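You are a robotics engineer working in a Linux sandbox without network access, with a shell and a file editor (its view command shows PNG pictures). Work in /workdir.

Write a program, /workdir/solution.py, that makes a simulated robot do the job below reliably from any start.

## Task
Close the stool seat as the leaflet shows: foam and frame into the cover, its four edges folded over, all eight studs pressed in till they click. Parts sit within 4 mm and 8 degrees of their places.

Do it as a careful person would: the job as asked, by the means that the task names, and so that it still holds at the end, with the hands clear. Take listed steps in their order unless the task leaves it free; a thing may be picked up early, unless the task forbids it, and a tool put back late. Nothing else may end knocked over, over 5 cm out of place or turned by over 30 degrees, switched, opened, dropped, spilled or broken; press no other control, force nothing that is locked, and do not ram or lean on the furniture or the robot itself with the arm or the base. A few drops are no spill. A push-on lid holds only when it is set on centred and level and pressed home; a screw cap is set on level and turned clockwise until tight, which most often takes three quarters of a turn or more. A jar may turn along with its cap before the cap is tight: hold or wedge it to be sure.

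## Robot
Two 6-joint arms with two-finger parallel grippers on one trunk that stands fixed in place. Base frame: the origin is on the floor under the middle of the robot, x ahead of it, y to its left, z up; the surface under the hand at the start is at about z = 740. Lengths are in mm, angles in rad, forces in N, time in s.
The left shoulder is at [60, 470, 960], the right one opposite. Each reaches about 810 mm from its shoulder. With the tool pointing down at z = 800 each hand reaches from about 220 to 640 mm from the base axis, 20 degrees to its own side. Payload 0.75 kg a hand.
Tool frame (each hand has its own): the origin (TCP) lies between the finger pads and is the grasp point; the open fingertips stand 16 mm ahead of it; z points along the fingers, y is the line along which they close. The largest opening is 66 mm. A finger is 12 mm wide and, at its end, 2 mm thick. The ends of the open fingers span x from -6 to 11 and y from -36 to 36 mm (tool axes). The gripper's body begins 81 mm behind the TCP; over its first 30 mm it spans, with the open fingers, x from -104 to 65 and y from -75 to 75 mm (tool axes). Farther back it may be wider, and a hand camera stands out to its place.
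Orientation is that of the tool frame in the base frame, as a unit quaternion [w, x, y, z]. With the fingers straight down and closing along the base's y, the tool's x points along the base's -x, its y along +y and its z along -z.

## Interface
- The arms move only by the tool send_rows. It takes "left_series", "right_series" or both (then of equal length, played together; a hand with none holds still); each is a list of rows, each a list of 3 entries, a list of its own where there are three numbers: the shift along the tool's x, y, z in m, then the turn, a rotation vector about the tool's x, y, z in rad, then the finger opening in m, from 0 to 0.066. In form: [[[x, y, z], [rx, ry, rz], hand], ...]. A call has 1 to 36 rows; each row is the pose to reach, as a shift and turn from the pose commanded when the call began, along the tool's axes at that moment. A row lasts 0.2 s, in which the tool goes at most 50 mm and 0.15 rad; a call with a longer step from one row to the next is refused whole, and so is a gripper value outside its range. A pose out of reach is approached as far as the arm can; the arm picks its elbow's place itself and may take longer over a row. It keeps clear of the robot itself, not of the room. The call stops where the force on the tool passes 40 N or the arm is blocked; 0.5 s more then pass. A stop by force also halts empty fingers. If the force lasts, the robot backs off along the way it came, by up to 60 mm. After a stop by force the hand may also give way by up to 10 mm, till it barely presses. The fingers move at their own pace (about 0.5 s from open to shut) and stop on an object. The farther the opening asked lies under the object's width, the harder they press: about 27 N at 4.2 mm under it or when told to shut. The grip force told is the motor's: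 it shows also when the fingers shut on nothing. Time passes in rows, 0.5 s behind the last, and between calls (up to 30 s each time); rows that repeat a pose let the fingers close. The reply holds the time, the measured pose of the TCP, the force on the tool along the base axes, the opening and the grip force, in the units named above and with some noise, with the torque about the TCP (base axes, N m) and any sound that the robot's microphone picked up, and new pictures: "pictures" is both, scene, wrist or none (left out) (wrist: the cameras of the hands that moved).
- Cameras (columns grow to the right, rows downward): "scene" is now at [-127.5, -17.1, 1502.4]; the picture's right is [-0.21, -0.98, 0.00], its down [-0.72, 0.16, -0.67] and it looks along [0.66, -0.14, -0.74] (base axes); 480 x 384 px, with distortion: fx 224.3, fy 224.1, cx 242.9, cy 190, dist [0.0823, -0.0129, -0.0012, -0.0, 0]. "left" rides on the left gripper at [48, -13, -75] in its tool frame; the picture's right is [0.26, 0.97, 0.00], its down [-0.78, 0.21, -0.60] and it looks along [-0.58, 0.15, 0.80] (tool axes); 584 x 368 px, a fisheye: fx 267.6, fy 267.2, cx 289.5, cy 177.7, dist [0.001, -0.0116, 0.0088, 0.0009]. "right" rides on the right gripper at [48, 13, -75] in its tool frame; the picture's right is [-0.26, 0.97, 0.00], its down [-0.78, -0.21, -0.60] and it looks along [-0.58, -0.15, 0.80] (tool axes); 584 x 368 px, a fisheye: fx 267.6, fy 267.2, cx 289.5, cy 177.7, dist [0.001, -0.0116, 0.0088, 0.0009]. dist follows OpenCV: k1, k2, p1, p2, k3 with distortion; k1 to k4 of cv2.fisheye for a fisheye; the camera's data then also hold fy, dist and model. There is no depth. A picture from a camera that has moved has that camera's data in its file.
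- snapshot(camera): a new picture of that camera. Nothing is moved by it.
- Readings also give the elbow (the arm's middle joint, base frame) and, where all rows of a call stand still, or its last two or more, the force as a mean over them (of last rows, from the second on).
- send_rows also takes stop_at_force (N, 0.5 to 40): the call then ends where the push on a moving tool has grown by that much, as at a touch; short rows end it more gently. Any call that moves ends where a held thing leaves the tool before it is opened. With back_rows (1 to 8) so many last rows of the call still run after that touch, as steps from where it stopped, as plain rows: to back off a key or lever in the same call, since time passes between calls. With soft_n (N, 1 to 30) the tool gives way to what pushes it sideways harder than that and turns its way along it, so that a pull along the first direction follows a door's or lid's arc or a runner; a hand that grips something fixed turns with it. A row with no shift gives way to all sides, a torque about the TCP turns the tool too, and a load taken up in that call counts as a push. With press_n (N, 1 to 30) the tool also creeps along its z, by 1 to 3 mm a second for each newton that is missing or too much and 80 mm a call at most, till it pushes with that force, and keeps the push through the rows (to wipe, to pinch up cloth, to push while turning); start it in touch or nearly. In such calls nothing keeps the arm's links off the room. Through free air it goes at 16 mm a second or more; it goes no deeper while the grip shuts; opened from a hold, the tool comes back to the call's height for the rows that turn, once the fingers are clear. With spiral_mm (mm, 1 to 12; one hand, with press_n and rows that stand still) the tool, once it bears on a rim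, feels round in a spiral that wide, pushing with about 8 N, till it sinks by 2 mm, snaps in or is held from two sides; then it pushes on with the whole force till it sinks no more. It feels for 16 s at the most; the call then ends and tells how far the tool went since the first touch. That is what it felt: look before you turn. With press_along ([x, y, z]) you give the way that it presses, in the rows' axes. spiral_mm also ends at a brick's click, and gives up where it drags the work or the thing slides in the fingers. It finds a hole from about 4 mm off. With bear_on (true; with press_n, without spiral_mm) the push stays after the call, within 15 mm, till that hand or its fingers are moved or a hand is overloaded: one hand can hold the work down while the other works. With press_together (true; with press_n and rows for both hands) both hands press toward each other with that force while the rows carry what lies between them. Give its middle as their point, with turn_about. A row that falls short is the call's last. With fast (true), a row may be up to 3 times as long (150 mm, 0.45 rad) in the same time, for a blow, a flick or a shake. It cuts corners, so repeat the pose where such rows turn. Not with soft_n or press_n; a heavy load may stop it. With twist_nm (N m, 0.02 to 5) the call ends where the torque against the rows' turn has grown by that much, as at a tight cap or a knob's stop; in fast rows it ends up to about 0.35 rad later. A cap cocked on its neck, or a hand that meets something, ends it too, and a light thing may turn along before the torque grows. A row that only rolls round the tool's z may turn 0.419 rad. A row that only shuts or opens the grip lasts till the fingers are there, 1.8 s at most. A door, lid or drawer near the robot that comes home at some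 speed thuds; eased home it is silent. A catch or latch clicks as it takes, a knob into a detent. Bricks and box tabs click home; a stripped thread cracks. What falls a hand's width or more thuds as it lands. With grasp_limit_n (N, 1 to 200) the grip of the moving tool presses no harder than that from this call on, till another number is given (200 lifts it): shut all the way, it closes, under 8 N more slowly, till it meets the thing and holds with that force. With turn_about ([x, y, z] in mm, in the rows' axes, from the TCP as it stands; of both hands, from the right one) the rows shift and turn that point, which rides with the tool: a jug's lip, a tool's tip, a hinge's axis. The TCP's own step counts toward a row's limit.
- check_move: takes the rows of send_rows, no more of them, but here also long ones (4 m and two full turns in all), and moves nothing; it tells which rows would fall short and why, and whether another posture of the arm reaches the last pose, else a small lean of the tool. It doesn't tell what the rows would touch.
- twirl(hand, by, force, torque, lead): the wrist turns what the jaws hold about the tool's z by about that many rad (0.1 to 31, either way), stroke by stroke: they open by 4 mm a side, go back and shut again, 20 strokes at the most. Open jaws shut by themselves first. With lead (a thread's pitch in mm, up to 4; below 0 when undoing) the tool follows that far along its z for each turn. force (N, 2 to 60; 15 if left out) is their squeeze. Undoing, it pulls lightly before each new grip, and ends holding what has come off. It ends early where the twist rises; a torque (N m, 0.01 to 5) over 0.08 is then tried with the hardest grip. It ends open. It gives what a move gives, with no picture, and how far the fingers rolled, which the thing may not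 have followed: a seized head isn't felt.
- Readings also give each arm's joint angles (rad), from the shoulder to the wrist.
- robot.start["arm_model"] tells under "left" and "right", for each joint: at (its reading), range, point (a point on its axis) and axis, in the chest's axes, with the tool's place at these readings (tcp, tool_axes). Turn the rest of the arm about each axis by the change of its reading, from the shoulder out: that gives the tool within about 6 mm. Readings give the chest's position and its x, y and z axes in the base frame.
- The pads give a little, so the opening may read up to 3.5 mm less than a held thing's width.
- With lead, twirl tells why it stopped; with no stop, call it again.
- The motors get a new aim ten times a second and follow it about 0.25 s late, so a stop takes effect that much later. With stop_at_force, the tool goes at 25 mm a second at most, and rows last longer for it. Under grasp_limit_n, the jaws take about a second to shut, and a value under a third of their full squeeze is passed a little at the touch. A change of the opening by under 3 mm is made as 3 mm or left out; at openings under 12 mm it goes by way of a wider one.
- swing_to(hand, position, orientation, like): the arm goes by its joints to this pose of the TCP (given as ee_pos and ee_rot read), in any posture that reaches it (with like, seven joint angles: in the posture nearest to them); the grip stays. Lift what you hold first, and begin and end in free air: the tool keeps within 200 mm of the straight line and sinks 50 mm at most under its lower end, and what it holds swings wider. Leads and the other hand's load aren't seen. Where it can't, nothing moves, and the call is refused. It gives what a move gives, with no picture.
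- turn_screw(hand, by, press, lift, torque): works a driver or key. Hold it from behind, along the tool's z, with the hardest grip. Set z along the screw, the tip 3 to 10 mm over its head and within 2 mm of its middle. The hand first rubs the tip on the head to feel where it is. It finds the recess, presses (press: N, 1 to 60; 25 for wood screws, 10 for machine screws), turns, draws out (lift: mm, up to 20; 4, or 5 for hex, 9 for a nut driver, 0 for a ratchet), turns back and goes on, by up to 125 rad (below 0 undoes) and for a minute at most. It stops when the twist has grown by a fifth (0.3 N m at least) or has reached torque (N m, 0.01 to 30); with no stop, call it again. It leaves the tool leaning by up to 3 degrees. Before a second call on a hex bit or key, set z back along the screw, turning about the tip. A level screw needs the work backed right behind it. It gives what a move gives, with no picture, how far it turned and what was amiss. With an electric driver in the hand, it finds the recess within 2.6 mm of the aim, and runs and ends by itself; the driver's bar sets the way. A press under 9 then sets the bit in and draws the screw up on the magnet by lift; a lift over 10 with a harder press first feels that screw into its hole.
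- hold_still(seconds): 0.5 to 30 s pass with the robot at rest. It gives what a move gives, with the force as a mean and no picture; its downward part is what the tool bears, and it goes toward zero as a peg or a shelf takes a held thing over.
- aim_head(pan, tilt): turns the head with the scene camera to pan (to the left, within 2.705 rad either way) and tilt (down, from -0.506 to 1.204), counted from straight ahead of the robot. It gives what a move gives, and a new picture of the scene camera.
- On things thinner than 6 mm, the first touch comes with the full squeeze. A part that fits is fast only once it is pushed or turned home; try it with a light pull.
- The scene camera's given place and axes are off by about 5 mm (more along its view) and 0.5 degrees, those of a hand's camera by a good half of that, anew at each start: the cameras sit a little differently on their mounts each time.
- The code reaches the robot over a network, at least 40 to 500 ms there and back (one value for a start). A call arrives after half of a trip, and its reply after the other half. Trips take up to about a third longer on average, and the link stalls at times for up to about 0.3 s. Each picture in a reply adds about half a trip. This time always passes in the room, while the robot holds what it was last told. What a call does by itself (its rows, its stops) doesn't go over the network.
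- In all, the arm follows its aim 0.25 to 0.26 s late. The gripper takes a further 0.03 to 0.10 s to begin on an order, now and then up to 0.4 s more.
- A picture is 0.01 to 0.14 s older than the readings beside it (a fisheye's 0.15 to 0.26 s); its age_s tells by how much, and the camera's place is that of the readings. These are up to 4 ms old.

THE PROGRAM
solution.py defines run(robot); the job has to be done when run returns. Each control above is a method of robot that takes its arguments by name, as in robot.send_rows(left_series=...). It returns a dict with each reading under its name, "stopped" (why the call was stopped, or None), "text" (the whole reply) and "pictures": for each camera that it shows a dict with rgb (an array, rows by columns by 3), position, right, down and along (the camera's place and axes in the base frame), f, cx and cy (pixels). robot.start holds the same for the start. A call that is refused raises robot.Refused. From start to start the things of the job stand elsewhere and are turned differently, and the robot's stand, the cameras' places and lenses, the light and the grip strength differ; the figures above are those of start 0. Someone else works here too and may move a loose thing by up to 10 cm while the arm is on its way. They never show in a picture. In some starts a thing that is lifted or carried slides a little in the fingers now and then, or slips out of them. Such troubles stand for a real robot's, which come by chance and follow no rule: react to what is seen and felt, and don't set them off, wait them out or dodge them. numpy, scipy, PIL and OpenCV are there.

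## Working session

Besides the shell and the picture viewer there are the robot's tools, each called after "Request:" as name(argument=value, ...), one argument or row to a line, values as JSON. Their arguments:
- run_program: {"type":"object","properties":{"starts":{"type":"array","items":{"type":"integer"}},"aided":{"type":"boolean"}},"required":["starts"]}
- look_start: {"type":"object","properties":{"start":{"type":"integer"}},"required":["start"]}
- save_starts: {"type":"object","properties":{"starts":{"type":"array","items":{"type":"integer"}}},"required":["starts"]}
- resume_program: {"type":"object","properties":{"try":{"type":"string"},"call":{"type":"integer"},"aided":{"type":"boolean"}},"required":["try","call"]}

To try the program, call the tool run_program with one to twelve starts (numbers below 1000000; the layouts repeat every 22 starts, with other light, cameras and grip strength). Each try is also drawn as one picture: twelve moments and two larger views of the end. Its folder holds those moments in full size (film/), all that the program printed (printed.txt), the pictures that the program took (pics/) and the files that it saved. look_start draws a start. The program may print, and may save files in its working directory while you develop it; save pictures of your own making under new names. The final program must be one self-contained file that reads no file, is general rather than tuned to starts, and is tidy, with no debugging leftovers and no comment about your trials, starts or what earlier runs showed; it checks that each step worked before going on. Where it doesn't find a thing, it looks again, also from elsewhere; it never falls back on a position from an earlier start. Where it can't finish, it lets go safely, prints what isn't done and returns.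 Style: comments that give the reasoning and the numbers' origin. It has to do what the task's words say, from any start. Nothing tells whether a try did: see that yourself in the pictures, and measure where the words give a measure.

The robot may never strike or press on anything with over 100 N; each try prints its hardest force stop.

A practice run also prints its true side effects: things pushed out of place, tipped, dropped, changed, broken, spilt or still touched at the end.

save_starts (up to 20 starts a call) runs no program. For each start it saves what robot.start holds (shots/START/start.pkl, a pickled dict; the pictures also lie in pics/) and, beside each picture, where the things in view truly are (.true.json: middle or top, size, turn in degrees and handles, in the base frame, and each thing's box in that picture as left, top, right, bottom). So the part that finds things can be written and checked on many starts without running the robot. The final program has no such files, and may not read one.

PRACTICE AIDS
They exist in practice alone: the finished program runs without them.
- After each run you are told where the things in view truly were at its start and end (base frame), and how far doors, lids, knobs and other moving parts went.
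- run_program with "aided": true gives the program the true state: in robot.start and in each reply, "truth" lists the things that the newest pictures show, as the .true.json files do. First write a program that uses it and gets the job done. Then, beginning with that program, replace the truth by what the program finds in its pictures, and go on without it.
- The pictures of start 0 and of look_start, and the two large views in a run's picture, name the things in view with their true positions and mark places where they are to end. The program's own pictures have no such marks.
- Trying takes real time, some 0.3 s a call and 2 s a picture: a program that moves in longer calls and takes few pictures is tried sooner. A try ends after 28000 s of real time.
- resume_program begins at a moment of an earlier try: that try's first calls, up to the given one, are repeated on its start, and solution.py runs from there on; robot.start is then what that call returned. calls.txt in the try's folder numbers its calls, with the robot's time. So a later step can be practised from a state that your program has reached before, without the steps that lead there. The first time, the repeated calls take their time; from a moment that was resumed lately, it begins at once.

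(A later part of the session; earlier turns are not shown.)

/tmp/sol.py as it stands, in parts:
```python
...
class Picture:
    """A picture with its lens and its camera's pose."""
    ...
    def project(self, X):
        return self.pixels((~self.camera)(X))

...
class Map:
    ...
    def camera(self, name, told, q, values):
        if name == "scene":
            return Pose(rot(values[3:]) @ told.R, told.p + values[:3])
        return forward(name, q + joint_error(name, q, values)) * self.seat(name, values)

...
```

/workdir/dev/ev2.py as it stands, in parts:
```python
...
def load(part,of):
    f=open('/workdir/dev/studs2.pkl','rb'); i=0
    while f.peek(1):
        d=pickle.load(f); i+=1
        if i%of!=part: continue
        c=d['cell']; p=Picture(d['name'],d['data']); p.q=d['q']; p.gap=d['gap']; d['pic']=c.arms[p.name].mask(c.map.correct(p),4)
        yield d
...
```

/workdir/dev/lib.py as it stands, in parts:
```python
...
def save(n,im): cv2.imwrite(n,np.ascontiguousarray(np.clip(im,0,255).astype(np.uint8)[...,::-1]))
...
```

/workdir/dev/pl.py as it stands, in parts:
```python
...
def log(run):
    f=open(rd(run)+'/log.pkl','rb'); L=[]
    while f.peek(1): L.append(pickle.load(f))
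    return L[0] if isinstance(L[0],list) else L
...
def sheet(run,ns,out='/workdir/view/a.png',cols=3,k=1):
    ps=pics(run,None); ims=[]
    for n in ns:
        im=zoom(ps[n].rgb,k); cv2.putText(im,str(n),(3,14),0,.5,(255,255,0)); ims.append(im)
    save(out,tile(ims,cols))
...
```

Request:
run_program(
  starts=[210,211,212,213,214,215,216,217,218,219,220,221],
)

```text
start 210: the program ran to its end; ended at 1374 s after 646 calls; force stops 0; side effects: none; picture: runs/074_start210/film.png
truly, at the start (base frame, mm): sewn seat cover middle [420.0, -38.0, 764.0], turned 101.0 degrees; cored foam cushion middle [379.0, 298.0, 760.0], turned 100.0 degrees; webbed stool frame middle [385.0, -383.0, 750.0], turned 6.0 degrees; seat stud middle [730.0, 227.0, 754.0], turned 10.0 degrees; seat stud middle [620.0, 187.0, 761.0], turned 136.0 degrees; seat stud middle [678.0, 277.0, 754.0], turned 172.0 degrees; seat stud middle [659.0, -471.0, 754.0], turned 36.0 degrees; seat stud middle [713.0, -420.0, 754.0], turned 82.0 degrees; seat stud middle [774.0, -322.0, 754.0], turned 87.0 degrees; seat stud middle [646.0, -411.0, 754.0], turned -98.0 degrees; right cover edge middle [390.0, 119.0, 790.0], turned to 132.1 degrees (shut 0.0, open 140.0); left cover edge middle [451.0, -196.0, 790.0], turned to 132.1 degrees (shut 0.0, open 140.0); back cover edge middle [278.0, -66.0, 790.0], turned to 132.1 degrees (shut 0.0, open 140.0); front cover edge middle [563.0, -11.0, 790.0], turned to 132.1 degrees (shut 0.0, open 140.0); stud block middle [596.0, -410.0, 752.0], turned -90.0 degrees; stud block middle [596.0, 250.0, 752.0], turned -90.0 degrees
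truly, at the end (base frame, mm): sewn seat cover middle [376.0, -5.0, 764.0], turned 93.0 degrees; cored foam cushion middle [378.0, -4.0, 764.0], turned -87.0 degrees; webbed stool frame middle [376.0, -4.0, 794.0], turned 93.0 degrees; seat stud middle [429.0, 115.0, 806.0], turned 42.0 degrees; seat stud middle [475.0, 71.0, 806.0], turned 122.0 degrees; seat stud middle [313.0, 110.0, 806.0], turned 75.0 degrees; seat stud middle [271.0, 60.0, 806.0], turned 176.0 degrees; seat stud middle [278.0, -79.0, 806.0], turned 11.0 degrees; seat stud middle [440.0, -118.0, 806.0], turned 97.0 degrees; seat stud middle [482.0, -69.0, 806.0], turned 164.0 degrees; seat stud middle [324.0, -124.0, 806.0], turned -64.0 degrees; stud block middle [596.0, -410.0, 752.0], turned -90.0 degrees; left cover edge middle [382.0, -132.0, 803.0], turned to -0.0 degrees (shut 0.0, open 140.0); right cover edge middle [370.0, 123.0, 803.0], turned to -0.0 degrees (shut 0.0, open 140.0); notched rail middle [468.0, 735.0, 764.0], turned -90.0 degrees; stud block middle [596.0, 250.0, 752.0], turned -90.0 degrees
truly, parts that move: right cover edge turns from 0 (shut) to 140 (open) degrees: 132.1 at the start, -0 to 132.7 on the way, -0 at the end; left cover edge turns from 0 (shut) to 140 (open) degrees: 132.1 at the start, -0 to 132.7 on the way, -0 at the end; back cover edge turns from 0 (shut) to 140 (open) degrees: 132.1 at the start, -0 to 132.4 on the way, -0 at the end; front cover edge turns from 0 (shut) to 140 (open) degrees: 132.1 at the start, -0 to 135.5 on the way, -0 at the end
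putting the foam in: the fingers missed the foam

start 211: the program ran to its end; ended at 1327 s after 678 calls; force stops 0; side effects: none; picture: runs/074_start211/film.png
truly, at the start (base frame, mm): sewn seat cover middle [364.0, 16.0, 764.0], turned -90.0 degrees; cored foam cushion middle [350.0, 349.0, 760.0], turned 5.0 degrees; webbed stool frame middle [365.0, -323.0, 750.0], turned -2.0 degrees; seat stud middle [529.0, 469.0, 754.0], turned 146.0 degrees; seat stud middle [676.0, 377.0, 754.0], turned -17.0 degrees; seat stud middle [557.0, 160.0, 754.0], turned 128.0 degrees; seat stud middle [682.0, 250.0, 754.0], turned -131.0 degrees; seat stud middle [629.0, -308.0, 754.0], turned 122.0 degrees; seat stud middle [670.0, -375.0, 754.0], turned -61.0 degrees; seat stud middle [444.0, -503.0, 754.0], turned -151.0 degrees; seat stud middle [555.0, -214.0, 754.0], turned -75.0 degrees; right cover edge middle [363.0, -144.0, 790.0], turned to 132.0 degrees (shut 0.0, open 140.0); left cover edge middle [365.0, 177.0, 790.0], turned to 132.0 degrees (shut 0.0, open 140.0); front cover edge middle [219.0, 17.0, 790.0], turned to 132.0 degrees (shut 0.0, open 140.0); back cover edge middle [510.0, 15.0, 790.0], turned to 132.0 degrees (shut 0.0, open 140.0); stud block middle [546.0, 300.0, 752.0], turned -90.0 degrees
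truly, at the end (base frame, mm): sewn seat cover middle [367.0, -8.0, 764.0], turned -91.0 degrees; cored foam cushion middle [368.0, -8.0, 764.0], turned -91.0 degrees; webbed stool frame middle [367.0, -8.0, 794.0], turned -91.0 degrees; seat stud middle [312.0, 110.0, 806.0], turned 70.0 degrees; seat stud middle [428.0, 108.0, 806.0], turned -40.0 degrees; seat stud middle [267.0, 64.0, 806.0], turned -180.0 degrees; seat stud middle [471.0, 60.0, 806.0], turned -156.0 degrees; seat stud middle [423.0, -126.0, 806.0], turned 156.0 degrees; seat stud middle [468.0, -80.0, 806.0], turned -57.0 degrees; seat stud middle [307.0, -124.0, 806.0], turned -71.0 degrees; seat stud middle [264.0, -76.0, 806.0], turned -128.0 degrees; stud block middle [546.0, -360.0, 752.0], turned -90.0 degrees; stud block middle [546.0, 300.0, 752.0], turned -90.0 degrees; right cover edge middle [365.0, -136.0, 803.0], turned to -0.0 degrees (shut 0.0, open 140.0); left cover edge middle [370.0, 120.0, 803.0], turned to -0.0 degrees (shut 0.0, open 140.0); notched rail middle [418.0, 785.0, 764.0], turned -90.0 degrees
truly, parts that move: right cover edge turns from 0 (shut) to 140 (open) degrees: 132 at the start, -0 to 132.7 on the way, -0 at the end; left cover edge turns from 0 (shut) to 140 (open) degrees: 132 at the start, -0 to 132.6 on the way, -0 at the end; front cover edge turns from 0 (shut) to 140 (open) degrees: 132 at the start, -0 to 132.3 on the way, -0 at the end; back cover edge turns from 0 (shut) to 140 (open) degrees: 132 at the start, -0 to 132.5 on the way, -0 at the end
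setting a stud: the stud does not show in the fingers

start 212: the program ran to its end; ended at 1450 s after 710 calls; force stops 0; side effects: none; picture: runs/074_start212/film.png
truly, at the start (base frame, mm): sewn seat cover middle [389.0, -16.0, 764.0], turned -84.0 degrees; cored foam cushion middle [362.0, 359.0, 760.0], turned -7.0 degrees; webbed stool frame middle [335.0, -348.0, 750.0], turned -3.0 degrees; seat stud middle [588.0, 136.0, 754.0], turned -154.0 degrees; seat stud middle [692.0, 423.0, 754.0], turned 16.0 degrees; seat stud middle [610.0, 261.0, 754.0], turned 48.0 degrees; seat stud middle [505.0, -201.0, 754.0], turned -27.0 degrees; seat stud middle [628.0, -102.0, 754.0], turned -109.0 degrees; seat stud middle [699.0, -370.0, 754.0], turned -91.0 degrees; left cover edge middle [371.0, 144.0, 790.0], turned to 132.0 degrees (shut 0.0, open 140.0); front cover edge middle [244.0, -32.0, 790.0], turned to 132.0 degrees (shut 0.0, open 140.0); right cover edge middle [407.0, -175.0, 790.0], turned to 132.0 degrees (shut 0.0, open 140.0); back cover edge middle [533.0, 0.0, 790.0], turned to 132.0 degrees (shut 0.0, open 140.0); stud block middle [546.0, 300.0, 752.0], turned -90.0 degrees; stud block middle [546.0, -360.0, 752.0], turned -90.0 degrees
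truly, at the end (base frame, mm): sewn seat cover middle [370.0, -1.0, 764.0], turned -91.0 degrees; cored foam cushion middle [370.0, -2.0, 764.0], turned -91.0 degrees; webbed stool frame middle [371.0, -1.0, 794.0], turned -91.0 degrees; seat stud middle [270.0, 70.0, 806.0], turned -108.0 degrees; seat stud middle [472.0, -72.0, 806.0], turned -70.0 degrees; seat stud middle [430.0, 115.0, 806.0], turned 91.0 degrees; seat stud middle [314.0, 117.0, 806.0], turned 27.0 degrees; seat stud middle [474.0, 68.0, 806.0], turned -112.0 degrees; seat stud middle [311.0, -117.0, 806.0], turned -15.0 degrees; seat stud middle [268.0, -70.0, 806.0], turned -127.0 degrees; seat stud middle [427.0, -119.0, 806.0], turned 27.0 degrees; stud block middle [546.0, -360.0, 752.0], turned -90.0 degrees; stud block middle [546.0, 300.0, 752.0], turned -90.0 degrees; left cover edge middle [372.0, 127.0, 803.0], turned to -0.0 degrees (shut 0.0, open 140.0); right cover edge middle [369.0, -129.0, 803.0], turned to -0.0 degrees (shut 0.0, open 140.0); notched rail middle [418.0, 785.0, 764.0], turned -90.0 degrees
truly, parts that move: left cover edge turns from 0 (shut) to 140 (open) degrees: 132 at the start, -0 to 132.6 on the way, -0 at the end; front cover edge turns from 0 (shut) to 140 (open) degrees: 132 at the start, -0 to 132.3 on the way, -0 at the end; right cover edge turns from 0 (shut) to 140 (open) degrees: 132 at the start, -0 to 132.7 on the way, -0 at the end; back cover edge turns from 0 (shut) to 140 (open) degrees: 132 at the start, -0 to 132.5 on the way, -0 at the end
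setting a stud: a stud is not where it was

start 213: the program ran to its end; ended at 1754 s after 780 calls; force stops 0; side effects: none; picture: runs/074_start213/film.png
truly, at the start (base frame, mm): sewn seat cover middle [376.0, -30.0, 764.0], turned -94.0 degrees; cored foam cushion middle [357.0, 315.0, 760.0], turned 89.0 degrees; webbed stool frame middle [341.0, -367.0, 750.0], turned 6.0 degrees; seat stud middle [593.0, 389.0, 754.0], turned 105.0 degrees; seat stud middle [671.0, 228.0, 754.0], turned 83.0 degrees; seat stud middle [726.0, 245.0, 754.0], turned -38.0 degrees; seat stud middle [519.0, 317.0, 762.0], turned 18.0 degrees; seat stud middle [592.0, -22.0, 754.0], turned 3.0 degrees; seat stud middle [699.0, -440.0, 754.0], turned 5.0 degrees; seat stud middle [599.0, -124.0, 754.0], turned 7.0 degrees; left cover edge middle [387.0, 130.0, 790.0], turned to 132.0 degrees (shut 0.0, open 140.0); front cover edge middle [230.0, -19.0, 790.0], turned to 132.0 degrees (shut 0.0, open 140.0); back cover edge middle [521.0, -40.0, 790.0], turned to 132.0 degrees (shut 0.0, open 140.0); right cover edge middle [364.0, -190.0, 790.0], turned to 132.0 degrees (shut 0.0, open 140.0); stud block middle [543.0, 311.0, 752.0], turned -89.0 degrees; stud block middle [546.0, -360.0, 752.0], turned -90.0 degrees
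truly, at the end (base frame, mm): sewn seat cover middle [373.0, 1.0, 764.0], turned -89.0 degrees; cored foam cushion middle [373.0, -1.0, 764.0], turned -89.0 degrees; webbed stool frame middle [373.0, 1.0, 794.0], turned 91.0 degrees; seat stud middle [313.0, 117.0, 806.0], turned 59.0 degrees; seat stud middle [270.0, 69.0, 806.0], turned 105.0 degrees; seat stud middle [429.0, 119.0, 806.0], turned -5.0 degrees; seat stud middle [474.0, 73.0, 806.0], turned -62.0 degrees; seat stud middle [317.0, -117.0, 806.0], turned -62.0 degrees; seat stud middle [476.0, -67.0, 806.0], turned 31.0 degrees; seat stud middle [433.0, -115.0, 806.0], turned -56.0 degrees; seat stud middle [272.0, -71.0, 806.0], turned -79.0 degrees; stud block middle [546.0, -360.0, 752.0], turned -90.0 degrees; stud block middle [543.0, 311.0, 752.0], turned -88.0 degrees; right cover edge middle [374.0, -127.0, 803.0], turned to -0.0 degrees (shut 0.0, open 140.0); left cover edge middle [371.0, 128.0, 803.0], turned to -0.0 degrees (shut 0.0, open 140.0); notched rail middle [418.0, 785.0, 764.0], turned -90.0 degrees
truly, parts that move: left cover edge turns from 0 (shut) to 140 (open) degrees: 132 at the start, -0 to 132.6 on the way, -0 at the end; front cover edge turns from 0 (shut) to 140 (open) degrees: 132 at the start, -0 to 132.3 on the way, -0 at the end; back cover edge turns from 0 (shut) to 140 (open) degrees: 132 at the start, -0 to 132.5 on the way, -0 at the end; right cover edge turns from 0 (shut) to 140 (open) degrees: 132 at the start, -0 to 132.7 on the way, -0 at the end
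setting a stud: the fingers missed a stud's head

start 214: the program ran to its end; ended at 1540 s after 765 calls; force stops 0; side effects: none; picture: runs/074_start214/film.png
truly, at the start (base frame, mm): sewn seat cover middle [376.0, -111.0, 764.0], turned -96.0 degrees; cored foam cushion middle [393.0, 264.0, 760.0], turned -10.0 degrees; webbed stool frame middle [384.0, -453.0, 750.0], turned 3.0 degrees; seat stud middle [663.0, 185.0, 754.0], turned 111.0 degrees; seat stud middle [605.0, 386.0, 754.0], turned -105.0 degrees; seat stud middle [720.0, 262.0, 754.0], turned -171.0 degrees; seat stud middle [548.0, 32.0, 754.0], turned 126.0 degrees; seat stud middle [786.0, -364.0, 754.0], turned -153.0 degrees; seat stud middle [648.0, -202.0, 754.0], turned -116.0 degrees; seat stud middle [581.0, -557.0, 754.0], turned 165.0 degrees; seat stud middle [736.0, -413.0, 754.0], turned 89.0 degrees; right cover edge middle [360.0, -271.0, 790.0], turned to 132.1 degrees (shut 0.0, open 140.0); notched rail middle [468.0, 735.0, 764.0], turned -90.0 degrees; long cleat middle [403.0, 822.0, 746.0], turned -90.0 degrees; back cover edge middle [521.0, -126.0, 790.0], turned to 132.1 degrees (shut 0.0, open 140.0); front cover edge middle [232.0, -96.0, 790.0], turned to 132.1 degrees (shut 0.0, open 140.0)
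truly, at the end (base frame, mm): sewn seat cover middle [380.0, -3.0, 764.0], turned -91.0 degrees; cored foam cushion middle [380.0, -4.0, 764.0], turned 89.0 degrees; webbed stool frame middle [380.0, -3.0, 794.0], turned 89.0 degrees; seat stud middle [324.0, 115.0, 806.0], turned 116.0 degrees; seat stud middle [440.0, 113.0, 806.0], turned -156.0 degrees; seat stud middle [279.0, 68.0, 806.0], turned 173.0 degrees; seat stud middle [483.0, 66.0, 806.0], turned -108.0 degrees; seat stud middle [481.0, -74.0, 806.0], turned -76.0 degrees; seat stud middle [277.0, -71.0, 806.0], turned -132.0 degrees; seat stud middle [321.0, -119.0, 806.0], turned -20.0 degrees; seat stud middle [437.0, -121.0, 806.0], turned 173.0 degrees; stud block middle [596.0, -410.0, 752.0], turned -90.0 degrees; left cover edge middle [382.0, 125.0, 803.0], turned to -0.0 degrees (shut 0.0, open 140.0); right cover edge middle [379.0, -131.0, 803.0], turned to -0.0 degrees (shut 0.0, open 140.0); notched rail middle [468.0, 735.0, 764.0], turned -90.0 degrees; stud block middle [596.0, 250.0, 752.0], turned -90.0 degrees
truly, parts that move: right cover edge turns from 0 (shut) to 140 (open) degrees: 132.1 at the start, -0 to 132.8 on the way, -0 at the end; back cover edge turns from 0 (shut) to 140 (open) degrees: 132.1 at the start, -0 to 132.6 on the way, -0 at the end; front cover edge turns from 0 (shut) to 140 (open) degrees: 132.1 at the start, -0 to 132.5 on the way, -0 at the end; left cover edge turns from 0 (shut) to 140 (open) degrees: 132.1 at the start, -0 to 132.7 on the way, -0 at the end
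setting a stud: a stud is not where it was

start 215: the program ran to its end; ended at 1291 s after 598 calls; force stops 0; side effects: none; picture: runs/074_start215/film.png
truly, at the start (base frame, mm): sewn seat cover middle [393.0, -86.0, 764.0], turned -93.0 degrees; cored foam cushion middle [376.0, 311.0, 760.0], turned -1.0 degrees; webbed stool frame middle [399.0, -381.0, 750.0], turned -4.0 degrees; seat stud middle [532.0, 281.0, 754.0], turned 28.0 degrees; seat stud middle [594.0, -541.0, 754.0], turned 13.0 degrees; seat stud middle [749.0, -305.0, 754.0], turned 87.0 degrees; seat stud middle [681.0, -281.0, 754.0], turned 63.0 degrees; seat stud middle [579.0, -253.0, 754.0], turned -41.0 degrees; notched rail middle [468.0, 735.0, 764.0], turned -90.0 degrees; long cleat middle [403.0, 822.0, 746.0], turned -90.0 degrees; right cover edge middle [384.0, -247.0, 790.0], turned to 132.0 degrees (shut 0.0, open 140.0); front cover edge middle [248.0, -79.0, 790.0], turned to 132.0 degrees (shut 0.0, open 140.0); back cover edge middle [538.0, -94.0, 790.0], turned to 132.0 degrees (shut 0.0, open 140.0); stud block middle [596.0, -410.0, 752.0], turned -90.0 degrees
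truly, at the end (base frame, mm): sewn seat cover middle [374.0, 7.0, 764.0], turned -90.0 degrees; cored foam cushion middle [375.0, 7.0, 764.0], turned -90.0 degrees; webbed stool frame middle [373.0, 5.0, 794.0], turned 90.0 degrees; seat stud middle [430.0, -112.0, 807.0], turned 24.0 degrees; seat stud middle [315.0, 123.0, 807.0], turned 126.0 degrees; seat stud middle [797.0, 217.0, 748.0], turned -16.0 degrees; seat stud middle [271.0, -64.0, 807.0], turned 86.0 degrees; seat stud middle [271.0, 76.0, 807.0], turned 169.0 degrees; seat stud middle [474.0, -65.0, 807.0], turned 78.0 degrees; seat stud middle [314.0, -111.0, 807.0], turned -6.0 degrees; stud block middle [596.0, -410.0, 752.0], turned -90.0 degrees; left cover edge middle [374.0, 134.0, 803.0], turned to -0.0 degrees (shut 0.0, open 140.0); right cover edge middle [373.0, -121.0, 803.0], turned to -0.0 degrees (shut 0.0, open 140.0); notched rail middle [468.0, 735.0, 764.0], turned -90.0 degrees; stud block middle [595.0, 239.0, 752.0], turned -96.0 degrees
truly, parts that move: right cover edge turns from 0 (shut) to 140 (open) degrees: 132 at the start, -0 to 132.7 on the way, -0 at the end; front cover edge turns from 0 (shut) to 140 (open) degrees: 132 at the start, -0 to 132.3 on the way, -0 at the end; back cover edge turns from 0 (shut) to 140 (open) degrees: 132 at the start, -0 to 132.5 on the way, -0 at the end; left cover edge turns from 0 (shut) to 140 (open) degrees: 132 at the start, -0 to 132.6 on the way, -0 at the end
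setting a stud: a stud is not where it was
setting a stud: a stud is cornered
setting a stud: a stud is cornered
setting a stud: a stud is cornered
setting a stud: a stud is cornered
setting a stud: a stud is cornered
setting a stud: a stud is cornered
setting a stud: a stud is cornered
setting a stud: a stud is cornered
setting a stud: a stud is cornered
setting a stud: a stud is cornered
setting a stud: a stud is cornered
setting a stud: a stud is cornered
setting a stud: a stud is cornered
Giving up at setting a stud.
Not done: setting 1 of the studs, pressing 8 of the studs home.

start 216: the program ran to its end; ended at 1433 s after 699 calls; force stops 0; side effects: none; picture: runs/074_start216/film.png
truly, at the start (base frame, mm): sewn seat cover middle [371.0, -11.0, 764.0], turned -95.0 degrees; cored foam cushion middle [361.0, 351.0, 760.0], turned 2.0 degrees; webbed stool frame middle [331.0, -330.0, 750.0], turned -5.0 degrees; seat stud middle [673.0, 202.0, 754.0], turned 88.0 degrees; seat stud middle [495.0, 190.0, 754.0], turned 13.0 degrees; seat stud middle [612.0, 186.0, 754.0], turned -65.0 degrees; seat stud middle [519.0, -237.0, 754.0], turned 46.0 degrees; seat stud middle [709.0, -472.0, 754.0], turned 165.0 degrees; seat stud middle [652.0, -374.0, 754.0], turned -142.0 degrees; seat stud middle [645.0, -454.0, 754.0], turned 35.0 degrees; front cover edge middle [226.0, 1.0, 790.0], turned to 132.0 degrees (shut 0.0, open 140.0); left cover edge middle [384.0, 149.0, 790.0], turned to 132.0 degrees (shut 0.0, open 140.0); right cover edge middle [358.0, -171.0, 790.0], turned to 132.0 degrees (shut 0.0, open 140.0); back cover edge middle [516.0, -23.0, 790.0], turned to 132.0 degrees (shut 0.0, open 140.0); stud block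 middle [546.0, -360.0, 752.0], turned -90.0 degrees
truly, at the end (base frame, mm): sewn seat cover middle [374.0, 0.0, 764.0], turned -90.0 degrees; cored foam cushion middle [375.0, 1.0, 764.0], turned -90.0 degrees; webbed stool frame middle [374.0, 1.0, 794.0], turned -90.0 degrees; seat stud middle [272.0, 70.0, 806.0], turned -125.0 degrees; seat stud middle [476.0, 71.0, 806.0], turned 52.0 degrees; seat stud middle [316.0, 118.0, 806.0], turned 22.0 degrees; seat stud middle [432.0, 118.0, 806.0], turned -148.0 degrees; seat stud middle [316.0, -116.0, 806.0], turned -50.0 degrees; seat stud middle [476.0, -69.0, 806.0], turned -150.0 degrees; seat stud middle [432.0, -116.0, 806.0], turned -98.0 degrees; seat stud middle [272.0, -70.0, 806.0], turned 100.0 degrees; stud block middle [546.0, -360.0, 752.0], turned -90.0 degrees; stud block middle [546.0, 300.0, 752.0], turned -90.0 degrees; left cover edge middle [373.0, 128.0, 803.0], turned to -0.0 degrees (shut 0.0, open 140.0); right cover edge middle [374.0, -128.0, 803.0], turned to -0.0 degrees (shut 0.0, open 140.0); notched rail middle [418.0, 785.0, 764.0], turned -90.0 degrees
truly, parts that move: front cover edge turns from 0 (shut) to 140 (open) degrees: 132 at the start, -0 to 132.3 on the way, -0 at the end; left cover edge turns from 0 (shut) to 140 (open) degrees: 132 at the start, -0 to 132.6 on the way, -0 at the end; right cover edge turns from 0 (shut) to 140 (open) degrees: 132 at the start, -0 to 132.7 on the way, -0 at the end; back cover edge turns from 0 (shut) to 140 (open) degrees: 132 at the start, -0 to 132.5 on the way, -0 at the end
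putting the foam in: the fingers missed the foam

start 217: the program ran to its end; ended at 1414 s after 723 calls; force stops 0; side effects: none; picture: runs/074_start217/film.png
truly, at the start (base frame, mm): sewn seat cover middle [394.0, -64.0, 764.0], turned -92.0 degrees; cored foam cushion middle [386.0, 315.0, 760.0], turned 6.0 degrees; webbed stool frame middle [381.0, -400.0, 750.0], turned -1.0 degrees; seat stud middle [719.0, 290.0, 754.0], turned 99.0 degrees; seat stud middle [594.0, 190.0, 754.0], turned -132.0 degrees; seat stud middle [595.0, 210.0, 754.0], turned -169.0 degrees; seat stud middle [778.0, -376.0, 754.0], turned -76.0 degrees; seat stud middle [594.0, -143.0, 754.0], turned -81.0 degrees; seat stud middle [695.0, -337.0, 754.0], turned 34.0 degrees; seat stud middle [572.0, -187.0, 754.0], turned -25.0 degrees; left cover edge middle [401.0, 96.0, 790.0], turned to 132.0 degrees (shut 0.0, open 140.0); right cover edge middle [387.0, -224.0, 790.0], turned to 132.0 degrees (shut 0.0, open 140.0); front cover edge middle [249.0, -58.0, 790.0], turned to 132.0 degrees (shut 0.0, open 140.0); back cover edge middle [540.0, -70.0, 790.0], turned to 132.0 degrees (shut 0.0, open 140.0); stud block middle [596.0, -360.0, 752.0], turned -90.0 degrees; stud block middle [587.0, 348.0, 752.0], turned -86.0 degrees
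truly, at the end (base frame, mm): sewn seat cover middle [373.0, 4.0, 764.0], turned -90.0 degrees; cored foam cushion middle [374.0, 4.0, 764.0], turned -90.0 degrees; webbed stool frame middle [372.0, 3.0, 794.0], turned 90.0 degrees; seat stud middle [270.0, 73.0, 806.0], turned 101.0 degrees; seat stud middle [314.0, 120.0, 806.0], turned -65.0 degrees; seat stud middle [474.0, 73.0, 806.0], turned 93.0 degrees; seat stud middle [430.0, 120.0, 806.0], turned -15.0 degrees; seat stud middle [430.0, -114.0, 806.0], turned -94.0 degrees; seat stud middle [314.0, -114.0, 806.0], turned -148.0 degrees; seat stud middle [270.0, -67.0, 806.0], turned 56.0 degrees; seat stud middle [474.0, -67.0, 806.0], turned -52.0 degrees; stud block middle [587.0, 348.0, 752.0], turned -86.0 degrees; left cover edge middle [373.0, 131.0, 803.0], turned to -0.0 degrees (shut 0.0, open 140.0); stud block middle [596.0, -360.0, 752.0], turned -90.0 degrees; right cover edge middle [373.0, -124.0, 803.0], turned to -0.0 degrees (shut 0.0, open 140.0); notched rail middle [468.0, 785.0, 764.0], turned -90.0 degrees
truly, parts that move: left cover edge turns from 0 (shut) to 140 (open) degrees: 132 at the start, -0 to 132.6 on the way, -0 at the end; right cover edge turns from 0 (shut) to 140 (open) degrees: 132 at the start, -0 to 132.7 on the way, -0 at the end; front cover edge turns from 0 (shut) to 140 (open) degrees: 132 at the start, -0 to 132.4 on the way, -0 at the end; back cover edge turns from 0 (shut) to 140 (open) degrees: 132 at the start, -0 to 132.7 on the way, -0 at the end

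start 218: the program ran to its end; ended at 1497 s after 644 calls; force stops 0; side effects: none; picture: runs/074_start218/film.png
truly, at the start (base frame, mm): sewn seat cover middle [390.0, -34.0, 764.0], turned -99.0 degrees; cored foam cushion middle [405.0, 402.0, 760.0], turned -94.0 degrees; webbed stool frame middle [405.0, -381.0, 750.0], turned 8.0 degrees; seat stud middle [452.0, 216.0, 754.0], turned 157.0 degrees; seat stud middle [667.0, 305.0, 754.0], turned 153.0 degrees; seat stud middle [600.0, 149.0, 754.0], turned 174.0 degrees; seat stud middle [379.0, 170.0, 754.0], turned 76.0 degrees; seat stud middle [614.0, -200.0, 754.0], turned 155.0 degrees; seat stud middle [666.0, -493.0, 754.0], turned -7.0 degrees; seat stud middle [728.0, -321.0, 754.0], turned 148.0 degrees; right cover edge middle [366.0, -192.0, 790.0], turned to 132.0 degrees (shut 0.0, open 140.0); front cover edge middle [246.0, -12.0, 790.0], turned to 132.0 degrees (shut 0.0, open 140.0); left cover edge middle [414.0, 125.0, 790.0], turned to 132.0 degrees (shut 0.0, open 140.0); back cover edge middle [534.0, -55.0, 790.0], turned to 132.0 degrees (shut 0.0, open 140.0); stud block middle [596.0, -360.0, 752.0], turned -90.0 degrees
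truly, at the end (base frame, mm): sewn seat cover middle [365.0, 1.0, 764.0], turned -91.0 degrees; cored foam cushion middle [367.0, 0.0, 764.0], turned -91.0 degrees; webbed stool frame middle [366.0, 2.0, 794.0], turned -91.0 degrees; seat stud middle [265.0, 74.0, 806.0], turned -115.0 degrees; seat stud middle [469.0, 71.0, 806.0], turned 137.0 degrees; seat stud middle [426.0, 119.0, 806.0], turned -179.0 degrees; seat stud middle [310.0, 120.0, 806.0], turned -177.0 degrees; seat stud middle [307.0, -114.0, 806.0], turned -12.0 degrees; seat stud middle [263.0, -66.0, 806.0], turned 110.0 degrees; seat stud middle [423.0, -115.0, 806.0], turned 136.0 degrees; seat stud middle [467.0, -69.0, 806.0], turned -139.0 degrees; left cover edge middle [367.0, 129.0, 803.0], turned to -0.0 degrees (shut 0.0, open 140.0); right cover edge middle [364.0, -126.0, 803.0], turned to -0.0 degrees (shut 0.0, open 140.0); stud block middle [596.0, -360.0, 752.0], turned -90.0 degrees; stud block middle [596.0, 300.0, 752.0], turned -90.0 degrees; notched rail middle [468.0, 785.0, 764.0], turned -90.0 degrees
truly, parts that move: right cover edge turns from 0 (shut) to 140 (open) degrees: 132 at the start, -0 to 132.8 on the way, -0 at the end; front cover edge turns from 0 (shut) to 140 (open) degrees: 132 at the start, -0 to 132.3 on the way, -0 at the end; left cover edge turns from 0 (shut) to 140 (open) degrees: 132 at the start, -0 to 132.6 on the way, -0 at the end; back cover edge turns from 0 (shut) to 140 (open) degrees: 132 at the start, -0 to 132.5 on the way, -0 at the end

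start 219: the program ran to its end; ended at 1592 s after 823 calls; force stops 0; side effects: none; picture: runs/074_start219/film.png
truly, at the start (base frame, mm): sewn seat cover middle [391.0, -12.0, 764.0], turned -84.0 degrees; cored foam cushion middle [345.0, 299.0, 760.0], turned 2.0 degrees; webbed stool frame middle [353.0, -422.0, 750.0], turned -6.0 degrees; seat stud middle [605.0, 427.0, 754.0], turned -163.0 degrees; seat stud middle [637.0, 193.0, 754.0], turned -29.0 degrees; seat stud middle [554.0, 176.0, 754.0], turned 102.0 degrees; seat stud middle [514.0, 408.0, 754.0], turned -123.0 degrees; seat stud middle [611.0, -283.0, 754.0], turned -115.0 degrees; seat stud middle [608.0, -399.0, 754.0], turned 77.0 degrees; seat stud middle [610.0, -496.0, 754.0], turned 34.0 degrees; left cover edge middle [374.0, 147.0, 790.0], turned to 132.0 degrees (shut 0.0, open 140.0); front cover edge middle [246.0, -28.0, 790.0], turned to 132.0 degrees (shut 0.0, open 140.0); right cover edge middle [408.0, -172.0, 790.0], turned to 132.0 degrees (shut 0.0, open 140.0); back cover edge middle [536.0, 3.0, 790.0], turned to 132.0 degrees (shut 0.0, open 140.0); stud block middle [546.0, 300.0, 752.0], turned -90.0 degrees; stud block middle [546.0, -360.0, 752.0], turned -90.0 degrees
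truly, at the end (base frame, mm): sewn seat cover middle [375.0, 16.0, 764.0], turned -90.0 degrees; cored foam cushion middle [377.0, 14.0, 764.0], turned -90.0 degrees; webbed stool frame middle [376.0, 15.0, 794.0], turned 90.0 degrees; seat stud middle [274.0, 85.0, 806.0], turned 137.0 degrees; seat stud middle [478.0, 85.0, 806.0], turned -34.0 degrees; seat stud middle [434.0, 132.0, 806.0], turned -170.0 degrees; seat stud middle [318.0, 132.0, 806.0], turned -154.0 degrees; seat stud middle [477.0, -55.0, 806.0], turned -129.0 degrees; seat stud middle [433.0, -102.0, 806.0], turned 102.0 degrees; seat stud middle [273.0, -55.0, 806.0], turned 98.0 degrees; seat stud middle [317.0, -102.0, 806.0], turned 107.0 degrees; stud block middle [546.0, -360.0, 752.0], turned -90.0 degrees; left cover edge middle [375.0, 144.0, 803.0], turned to -0.0 degrees (shut 0.0, open 140.0); stud block middle [546.0, 300.0, 752.0], turned -90.0 degrees; right cover edge middle [375.0, -112.0, 803.0], turned to -0.0 degrees (shut 0.0, open 140.0); notched rail middle [418.0, 785.0, 764.0], turned -90.0 degrees
truly, parts that move: left cover edge turns from 0 (shut) to 140 (open) degrees: 132 at the start, -0 to 132.6 on the way, -0 at the end; front cover edge turns from 0 (shut) to 140 (open) degrees: 132 at the start, -0 to 132.4 on the way, -0 at the end; right cover edge turns from 0 (shut) to 140 (open) degrees: 132 at the start, -0 to 132.7 on the way, -0 at the end; back cover edge turns from 0 (shut) to 140 (open) degrees: 132 at the start, -0 to 133.3 on the way, -0 at the end
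setting a stud: a stud does not go into its hole
setting a stud: an eyelet does not show
pressing a stud: a stud is not in its hole
setting a stud: a stud is not where it was

start 220: the program ran to its end; ended at 1704 s after 775 calls; force stops 0; side effects: none; picture: runs/074_start220/film.png
truly, at the start (base frame, mm): sewn seat cover middle [382.0, -153.0, 764.0], turned -88.0 degrees; cored foam cushion middle [388.0, 230.0, 760.0], turned 6.0 degrees; webbed stool frame middle [395.0, -487.0, 750.0], turned -13.0 degrees; seat stud middle [641.0, 48.0, 754.0], turned -8.0 degrees; seat stud middle [533.0, 244.0, 754.0], turned 105.0 degrees; seat stud middle [635.0, 194.0, 754.0], turned 98.0 degrees; seat stud middle [711.0, 295.0, 754.0], turned 6.0 degrees; seat stud middle [688.0, -388.0, 754.0], turned 44.0 degrees; seat stud middle [622.0, -252.0, 754.0], turned 161.0 degrees; seat stud middle [735.0, -474.0, 754.0], turned -68.0 degrees; seat stud middle [643.0, -310.0, 754.0], turned 178.0 degrees; right cover edge middle [389.0, -313.0, 790.0], turned to 132.0 degrees (shut 0.0, open 140.0); front cover edge middle [236.0, -159.0, 790.0], turned to 132.0 degrees (shut 0.0, open 140.0); notched rail middle [468.0, 685.0, 764.0], turned -90.0 degrees; back cover edge middle [527.0, -147.0, 790.0], turned to 132.0 degrees (shut 0.0, open 140.0); long cleat middle [403.0, 772.0, 746.0], turned -90.0 degrees
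truly, at the end (base frame, mm): sewn seat cover middle [368.0, -6.0, 764.0], turned -91.0 degrees; cored foam cushion middle [370.0, -5.0, 764.0], turned -91.0 degrees; webbed stool frame middle [368.0, -5.0, 794.0], turned 89.0 degrees; seat stud middle [472.0, 63.0, 806.0], turned 25.0 degrees; seat stud middle [429.0, 111.0, 806.0], turned 88.0 degrees; seat stud middle [313.0, 113.0, 806.0], turned 94.0 degrees; seat stud middle [268.0, 67.0, 806.0], turned 17.0 degrees; seat stud middle [424.0, -123.0, 806.0], turned -25.0 degrees; seat stud middle [308.0, -121.0, 806.0], turned -154.0 degrees; seat stud middle [469.0, -77.0, 806.0], turned 10.0 degrees; seat stud middle [265.0, -73.0, 806.0], turned -50.0 degrees; stud block middle [596.0, -460.0, 752.0], turned -90.0 degrees; right cover edge middle [366.0, -134.0, 803.0], turned to -0.0 degrees (shut 0.0, open 140.0); notched rail middle [468.0, 685.0, 764.0], turned -90.0 degrees; left cover edge middle [371.0, 122.0, 803.0], turned to -0.0 degrees (shut 0.0, open 140.0); long cleat middle [403.0, 772.0, 746.0], turned -90.0 degrees
truly, parts that move: right cover edge turns from 0 (shut) to 140 (open) degrees: 132 at the start, -0 to 132.8 on the way, -0 at the end; front cover edge turns from 0 (shut) to 140 (open) degrees: 132 at the start, -0 to 132.4 on the way, -0 at the end; back cover edge turns from 0 (shut) to 140 (open) degrees: 132 at the start, -0 to 132.7 on the way, -0 at the end; left cover edge turns from 0 (shut) to 140 (open) degrees: 132 at the start, -0 to 132.8 on the way, -0 at the end
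setting a stud: a stud is not where it was
setting a stud: no grip took a stud where it lay
setting a stud: a stud is not where it was

start 221: the program ran to its end; ended at 1608 s after 717 calls; force stops 0; side effects: none; picture: runs/074_start221/film.png
truly, at the start (base frame, mm): sewn seat cover middle [418.0, -10.0, 764.0], turned -86.0 degrees; cored foam cushion middle [391.0, 292.0, 760.0], turned -1.0 degrees; webbed stool frame middle [409.0, -328.0, 750.0], turned -2.0 degrees; seat stud middle [709.0, 429.0, 754.0], turned 121.0 degrees; seat stud middle [667.0, 335.0, 754.0], turned 110.0 degrees; seat stud middle [640.0, 139.0, 754.0], turned 66.0 degrees; seat stud middle [565.0, 259.0, 754.0], turned -17.0 degrees; seat stud middle [698.0, -533.0, 754.0], turned -106.0 degrees; seat stud middle [580.0, -196.0, 754.0], turned -95.0 degrees; seat stud middle [713.0, -410.0, 754.0], turned 43.0 degrees; right cover edge middle [428.0, -170.0, 790.0], turned to 132.0 degrees (shut 0.0, open 140.0); notched rail middle [468.0, 785.0, 764.0], turned -90.0 degrees; long cleat middle [403.0, 872.0, 746.0], turned -90.0 degrees; stud block middle [596.0, -360.0, 752.0], turned -90.0 degrees; front cover edge middle [273.0, -19.0, 790.0], turned to 132.0 degrees (shut 0.0, open 140.0); back cover edge middle [564.0, -1.0, 790.0], turned to 132.0 degrees (shut 0.0, open 140.0)
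truly, at the end (base frame, mm): sewn seat cover middle [365.0, 11.0, 764.0], turned -90.0 degrees; cored foam cushion middle [366.0, 9.0, 764.0], turned -90.0 degrees; webbed stool frame middle [366.0, 11.0, 794.0], turned -90.0 degrees; seat stud middle [424.0, 128.0, 806.0], turned 56.0 degrees; seat stud middle [264.0, 81.0, 806.0], turned 47.0 degrees; seat stud middle [308.0, 128.0, 806.0], turned -18.0 degrees; seat stud middle [468.0, 80.0, 806.0], turned -60.0 degrees; seat stud middle [264.0, -59.0, 806.0], turned 77.0 degrees; seat stud middle [423.0, -106.0, 806.0], turned -72.0 degrees; seat stud middle [307.0, -106.0, 806.0], turned -61.0 degrees; seat stud middle [468.0, -60.0, 806.0], turned 148.0 degrees; left cover edge middle [366.0, 139.0, 803.0], turned to -0.0 degrees (shut 0.0, open 140.0); stud block middle [596.0, -360.0, 752.0], turned -90.0 degrees; right cover edge middle [365.0, -117.0, 803.0], turned to -0.0 degrees (shut 0.0, open 140.0); stud block middle [596.0, 300.0, 752.0], turned -90.0 degrees; notched rail middle [468.0, 785.0, 764.0], turned -90.0 degrees
truly, parts that move: right cover edge turns from 0 (shut) to 140 (open) degrees: 132 at the start, -0 to 132.7 on the way, -0 at the end; front cover edge turns from 0 (shut) to 140 (open) degrees: 132 at the start, -0 to 132.3 on the way, -0 at the end; back cover edge turns from 0 (shut) to 140 (open) degrees: 132 at the start, -0 to 133.1 on the way, -0 at the end; left cover edge turns from 0 (shut) to 140 (open) degrees: 132 at the start, -0 to 132.6 on the way, -0 at the end
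putting the foam in: the fingers missed the foam
setting a stud: a stud is not where it was
```

```bash
cd /workdir && cp solution.py dev/solution_074.py; ls runs/074_start215/pics | tr '\n' ' ' | cut -c1-3000; cat > /tmp/t4.py <<'EOF'
import sys; sys.path.insert(0,'/workdir/dev')
from pl import *
for n in ('068_start83','065_start61'):
    L=log(n); pts=[]
    for e in L[:120]:
        for t in e['reply'].get('truth') or []:
            if isinstance(t,dict) and t['name'] in('seat stud','stud block','leaflet') and (t['name'],t['centre']) not in pts: pts.append((t['name'],t['centre']))
    print(n,pts)
EOF
python3 /tmp/t4.py
```

```text
000_left.json 000_left.png 000_right.json 000_right.png 000_scene.json 000_scene.png 001_scene.json 001_scene.png 007_scene.json 007_scene.png 008_scene.json 008_scene.png 010_right.json 010_right.png 013_right.json 013_right.png 016_right.json 016_right.png 019_right.json 019_right.png 021_right.json 021_right.png 024_right.json 024_right.png 027_right.json 027_right.png 029_right.json 029_right.png 033_scene.json 033_scene.png 035_left.json 035_left.png 038_left.json 038_left.png 041_left.json 041_left.png 044_left.json 044_left.png 047_left.json 047_left.png 050_left.json 050_left.png 053_left.json 053_left.png 056_left.json 056_left.png 059_scene.json 059_scene.png 060_scene.json 060_scene.png 061_scene.json 061_scene.png 063_right.json 063_right.png 066_left.json 066_left.png 068_right.json 068_right.png 073_left.json 073_left.png 077_right.json 077_right.png 081_left.json 081_left.png 083_left.json 083_left.png 084_scene.json 084_scene.png 086_left.json 086_left.png 097_scene.json 097_scene.png 099_right.json 099_right.png 100_scene.json 100_scene.png 110_scene.json 110_scene.png 113_left.json 113_left.png 116_left.json 116_left.png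 126_right.json 126_right.png 131_right.json 131_right.png 140_right.json 140_right.png 142_right.json 142_right.png 148_scene.json 148_scene.png 150_right.json 150_right.png 153_right.json 153_right.png 163_left.json 163_left.png 171_left.json 171_left.png 174_left.json 174_left.png 176_left.json 176_left.png 185_right.json 185_right.png 197_right.json 197_right.png 199_right.json 199_right.png 208_scene.json 208_scene.png 210_right.json 210_right.png 225_right.json 225_right.png 228_left.json 228_left.png 242_left.json 242_left.png 245_right.json 245_right.png 257_right.json 257_right.png 261_right.json 261_right.png 263_right.json 263_right.png 272_right.json 272_right.png 274_right.json 274_right.png 278_right.json 278_right.png 294_right.json 294_right.png 296_right.json 296_right.png 298_right.json 298_right.png 306_right.json 306_right.png 308_right.json 308_right.png 312_right.json 312_right.png 328_right.json 328_right.png 330_right.json 330_right.png 333_right.json 333_right.png 340_right.json 340_right.png 343_right.json 343_right.png 347_right.json 347_right.png 362_right.json 362_right.png 364_right.json 364_right.png 366_right.json 366_right.png 373_right.json 373_right.png 375_right.json 375_right.png 379_right.json 379_right.png 395_right.json 395_right.png 399_left.json 399_left.png 404_scene.json 404_scene.png 407_left.json 407_left.png 412_scene.json 412_scene.png 414_right.json 414_right.png 416_right.json 416_right.png 422_right.json 422_right.png 424_right.json 424_right.png 428_right.json 428_right.png 444_right.json 444_right.png 446_left.json 446_left.png 450_left.json 450_left.png 452_left.json 452_left.png 458_left.json 458_left.png 468_left.json 468_left.png 471_left.json 471_left.png 473_left.json 473_left.png 481_left.json 481_left.png 483_left.json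 483_left.png 487_left.json 487_lef
068_start83 [('seat stud', [667.0, 301.0, 754.0]), ('seat stud', [596.0, -39.0, 754.0]), ('seat stud', [532.0, 281.0, 754.0]), ('seat stud', [730.0, 242.0, 754.0]), ('seat stud', [594.0, -541.0, 754.0]), ('seat stud', [749.0, -305.0, 754.0]), ('seat stud', [681.0, -281.0, 754.0]), ('stud block', [596.0, -410.0, 752.0]), ('stud block', [596.0, 240.0, 752.0]), ('seat stud', [579.0, -253.0, 754.0]), ('leaflet', [774.0, -37.0, 873.0])]
065_start61 [('seat stud', [667.0, 301.0, 754.0]), ('seat stud', [730.0, 242.0, 754.0]), ('seat stud', [594.0, -541.0, 754.0]), ('seat stud', [749.0, -305.0, 754.0]), ('seat stud', [681.0, -281.0, 754.0]), ('seat stud', [579.0, -253.0, 754.0]), ('stud block', [596.0, -410.0, 752.0]), ('stud block', [596.0, 240.0, 752.0]), ('seat stud', [532.0, 281.0, 754.0]), ('leaflet', [774.0, -37.0, 873.0]), ('seat stud', [596.0, -39.0, 754.0])]
```

View /workdir/runs/074_start215/film.png

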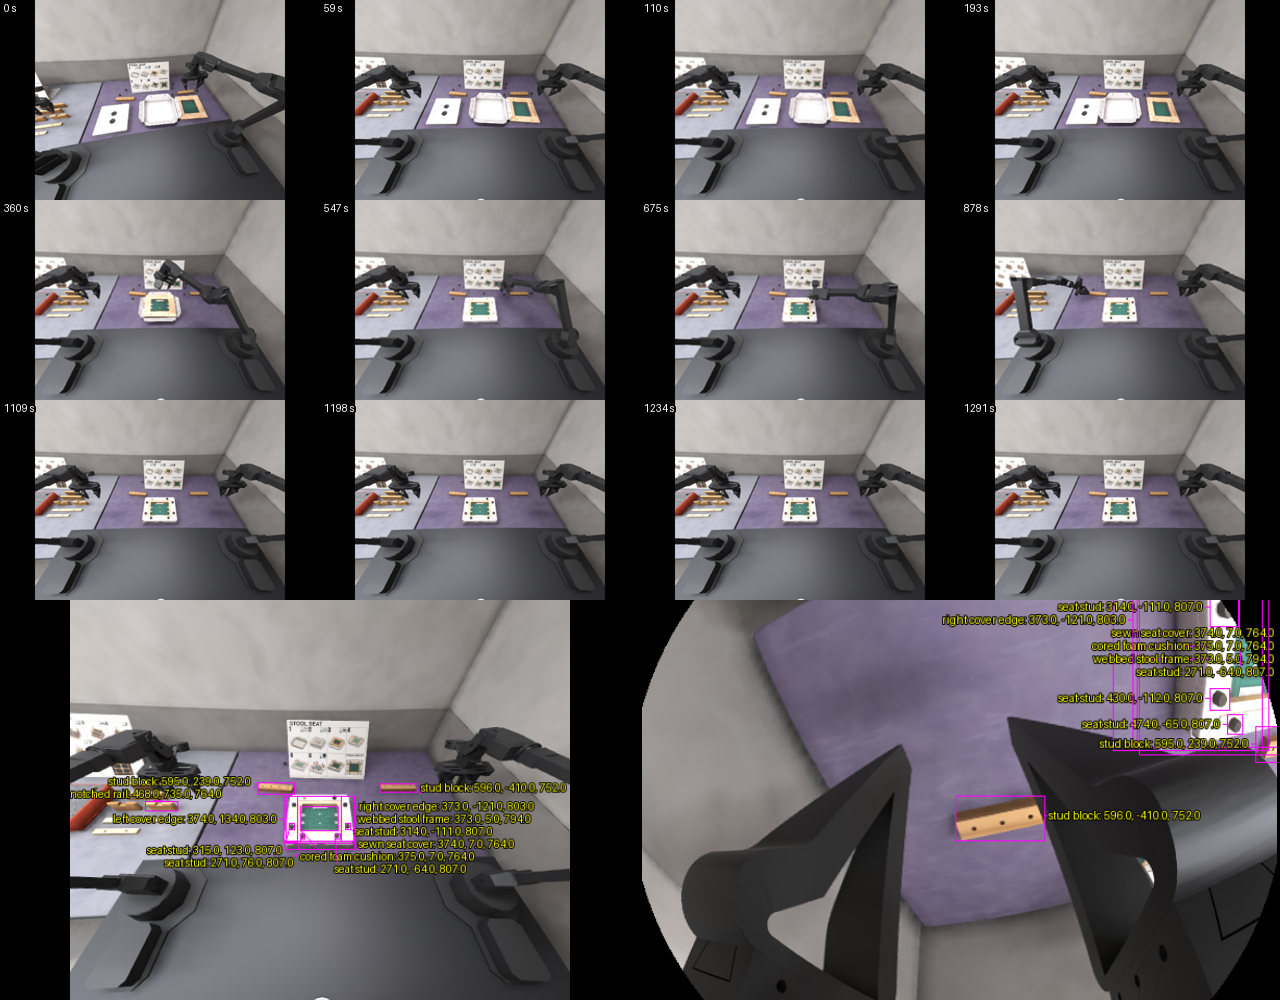

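```bash
cd /workdir && ls runs/074_start215/pics | grep png | awk -F_ '$1>=395' | tr '\n' ' '; cat > /tmp/t5.py <<'EOF'
import sys,json,glob,os; sys.path.insert(0,'/workdir/dev')
from pl import *
from PIL import Image, ImageDraw
d='/workdir/runs/074_start215/pics/'
out=[]
for f in sorted(glob.glob(d+'*_left.png')):
    n=int(os.path.basename(f)[:3])
    if n<60: continue
    j=json.load(open(f[:-3]+'json')); j['rgb']=np.array(Image.open(f).convert('RGB'))
    p=Picture('left',j); X=np.array([[730,242,756.],[797,217,750]])
    loc=(~p.camera)(X); uv=p.project(X)
    if loc[0,2]>0 and np.linalg.norm(loc[0])<420 and (0<uv[0,0]<584) and 0<uv[0,1]<368:
        im=Image.open(f).convert('RGB'); dr=ImageDraw.Draw(im)
        for (u,v),c in zip(uv,('yellow','cyan')): dr.ellipse([u-30,v-30,u+30,v+30],outline=c)
        dr.text((5,5),str(n)+' cam %s'%np.round(p.camera.p),fill='white'); out.append(im.resize((438,276)))
print(len(out))
W=4; out=out[:16]; sheet=Image.new('RGB',(438*W,276*((len(out)+W-1)//W)))
for i,im in enumerate(out): sheet.paste(im,(438*(i%W),276*(i//W)))
sheet.save('/workdir/view/a.png')
EOF
python3 /tmp/t5.py
```

```text
395_right.png 399_left.png 404_scene.png 407_left.png 412_scene.png 414_right.png 416_right.png 422_right.png 424_right.png 428_right.png 444_right.png 446_left.png 450_left.png 452_left.png 458_left.png 468_left.png 471_left.png 473_left.png 481_left.png 483_left.png 487_left.png 502_left.png 504_left.png 506_left.png 519_left.png 529_left.png 532_left.png 534_left.png 542_left.png 544_left.png 548_left.png 563_left.png 566_left.png 572_scene.png 574_left.png 579_scene.png 581_left.png 586_scene.png 588_left.png 593_scene.png 595_left.png 599_scene.png 601_left.png 606_scene.png 608_left.png 613_scene.png 615_left.png 620_scene.png 622_left.png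 627_scene.png 629_left.png 634_scene.png 636_left.png 641_scene.png 643_left.png 30
```

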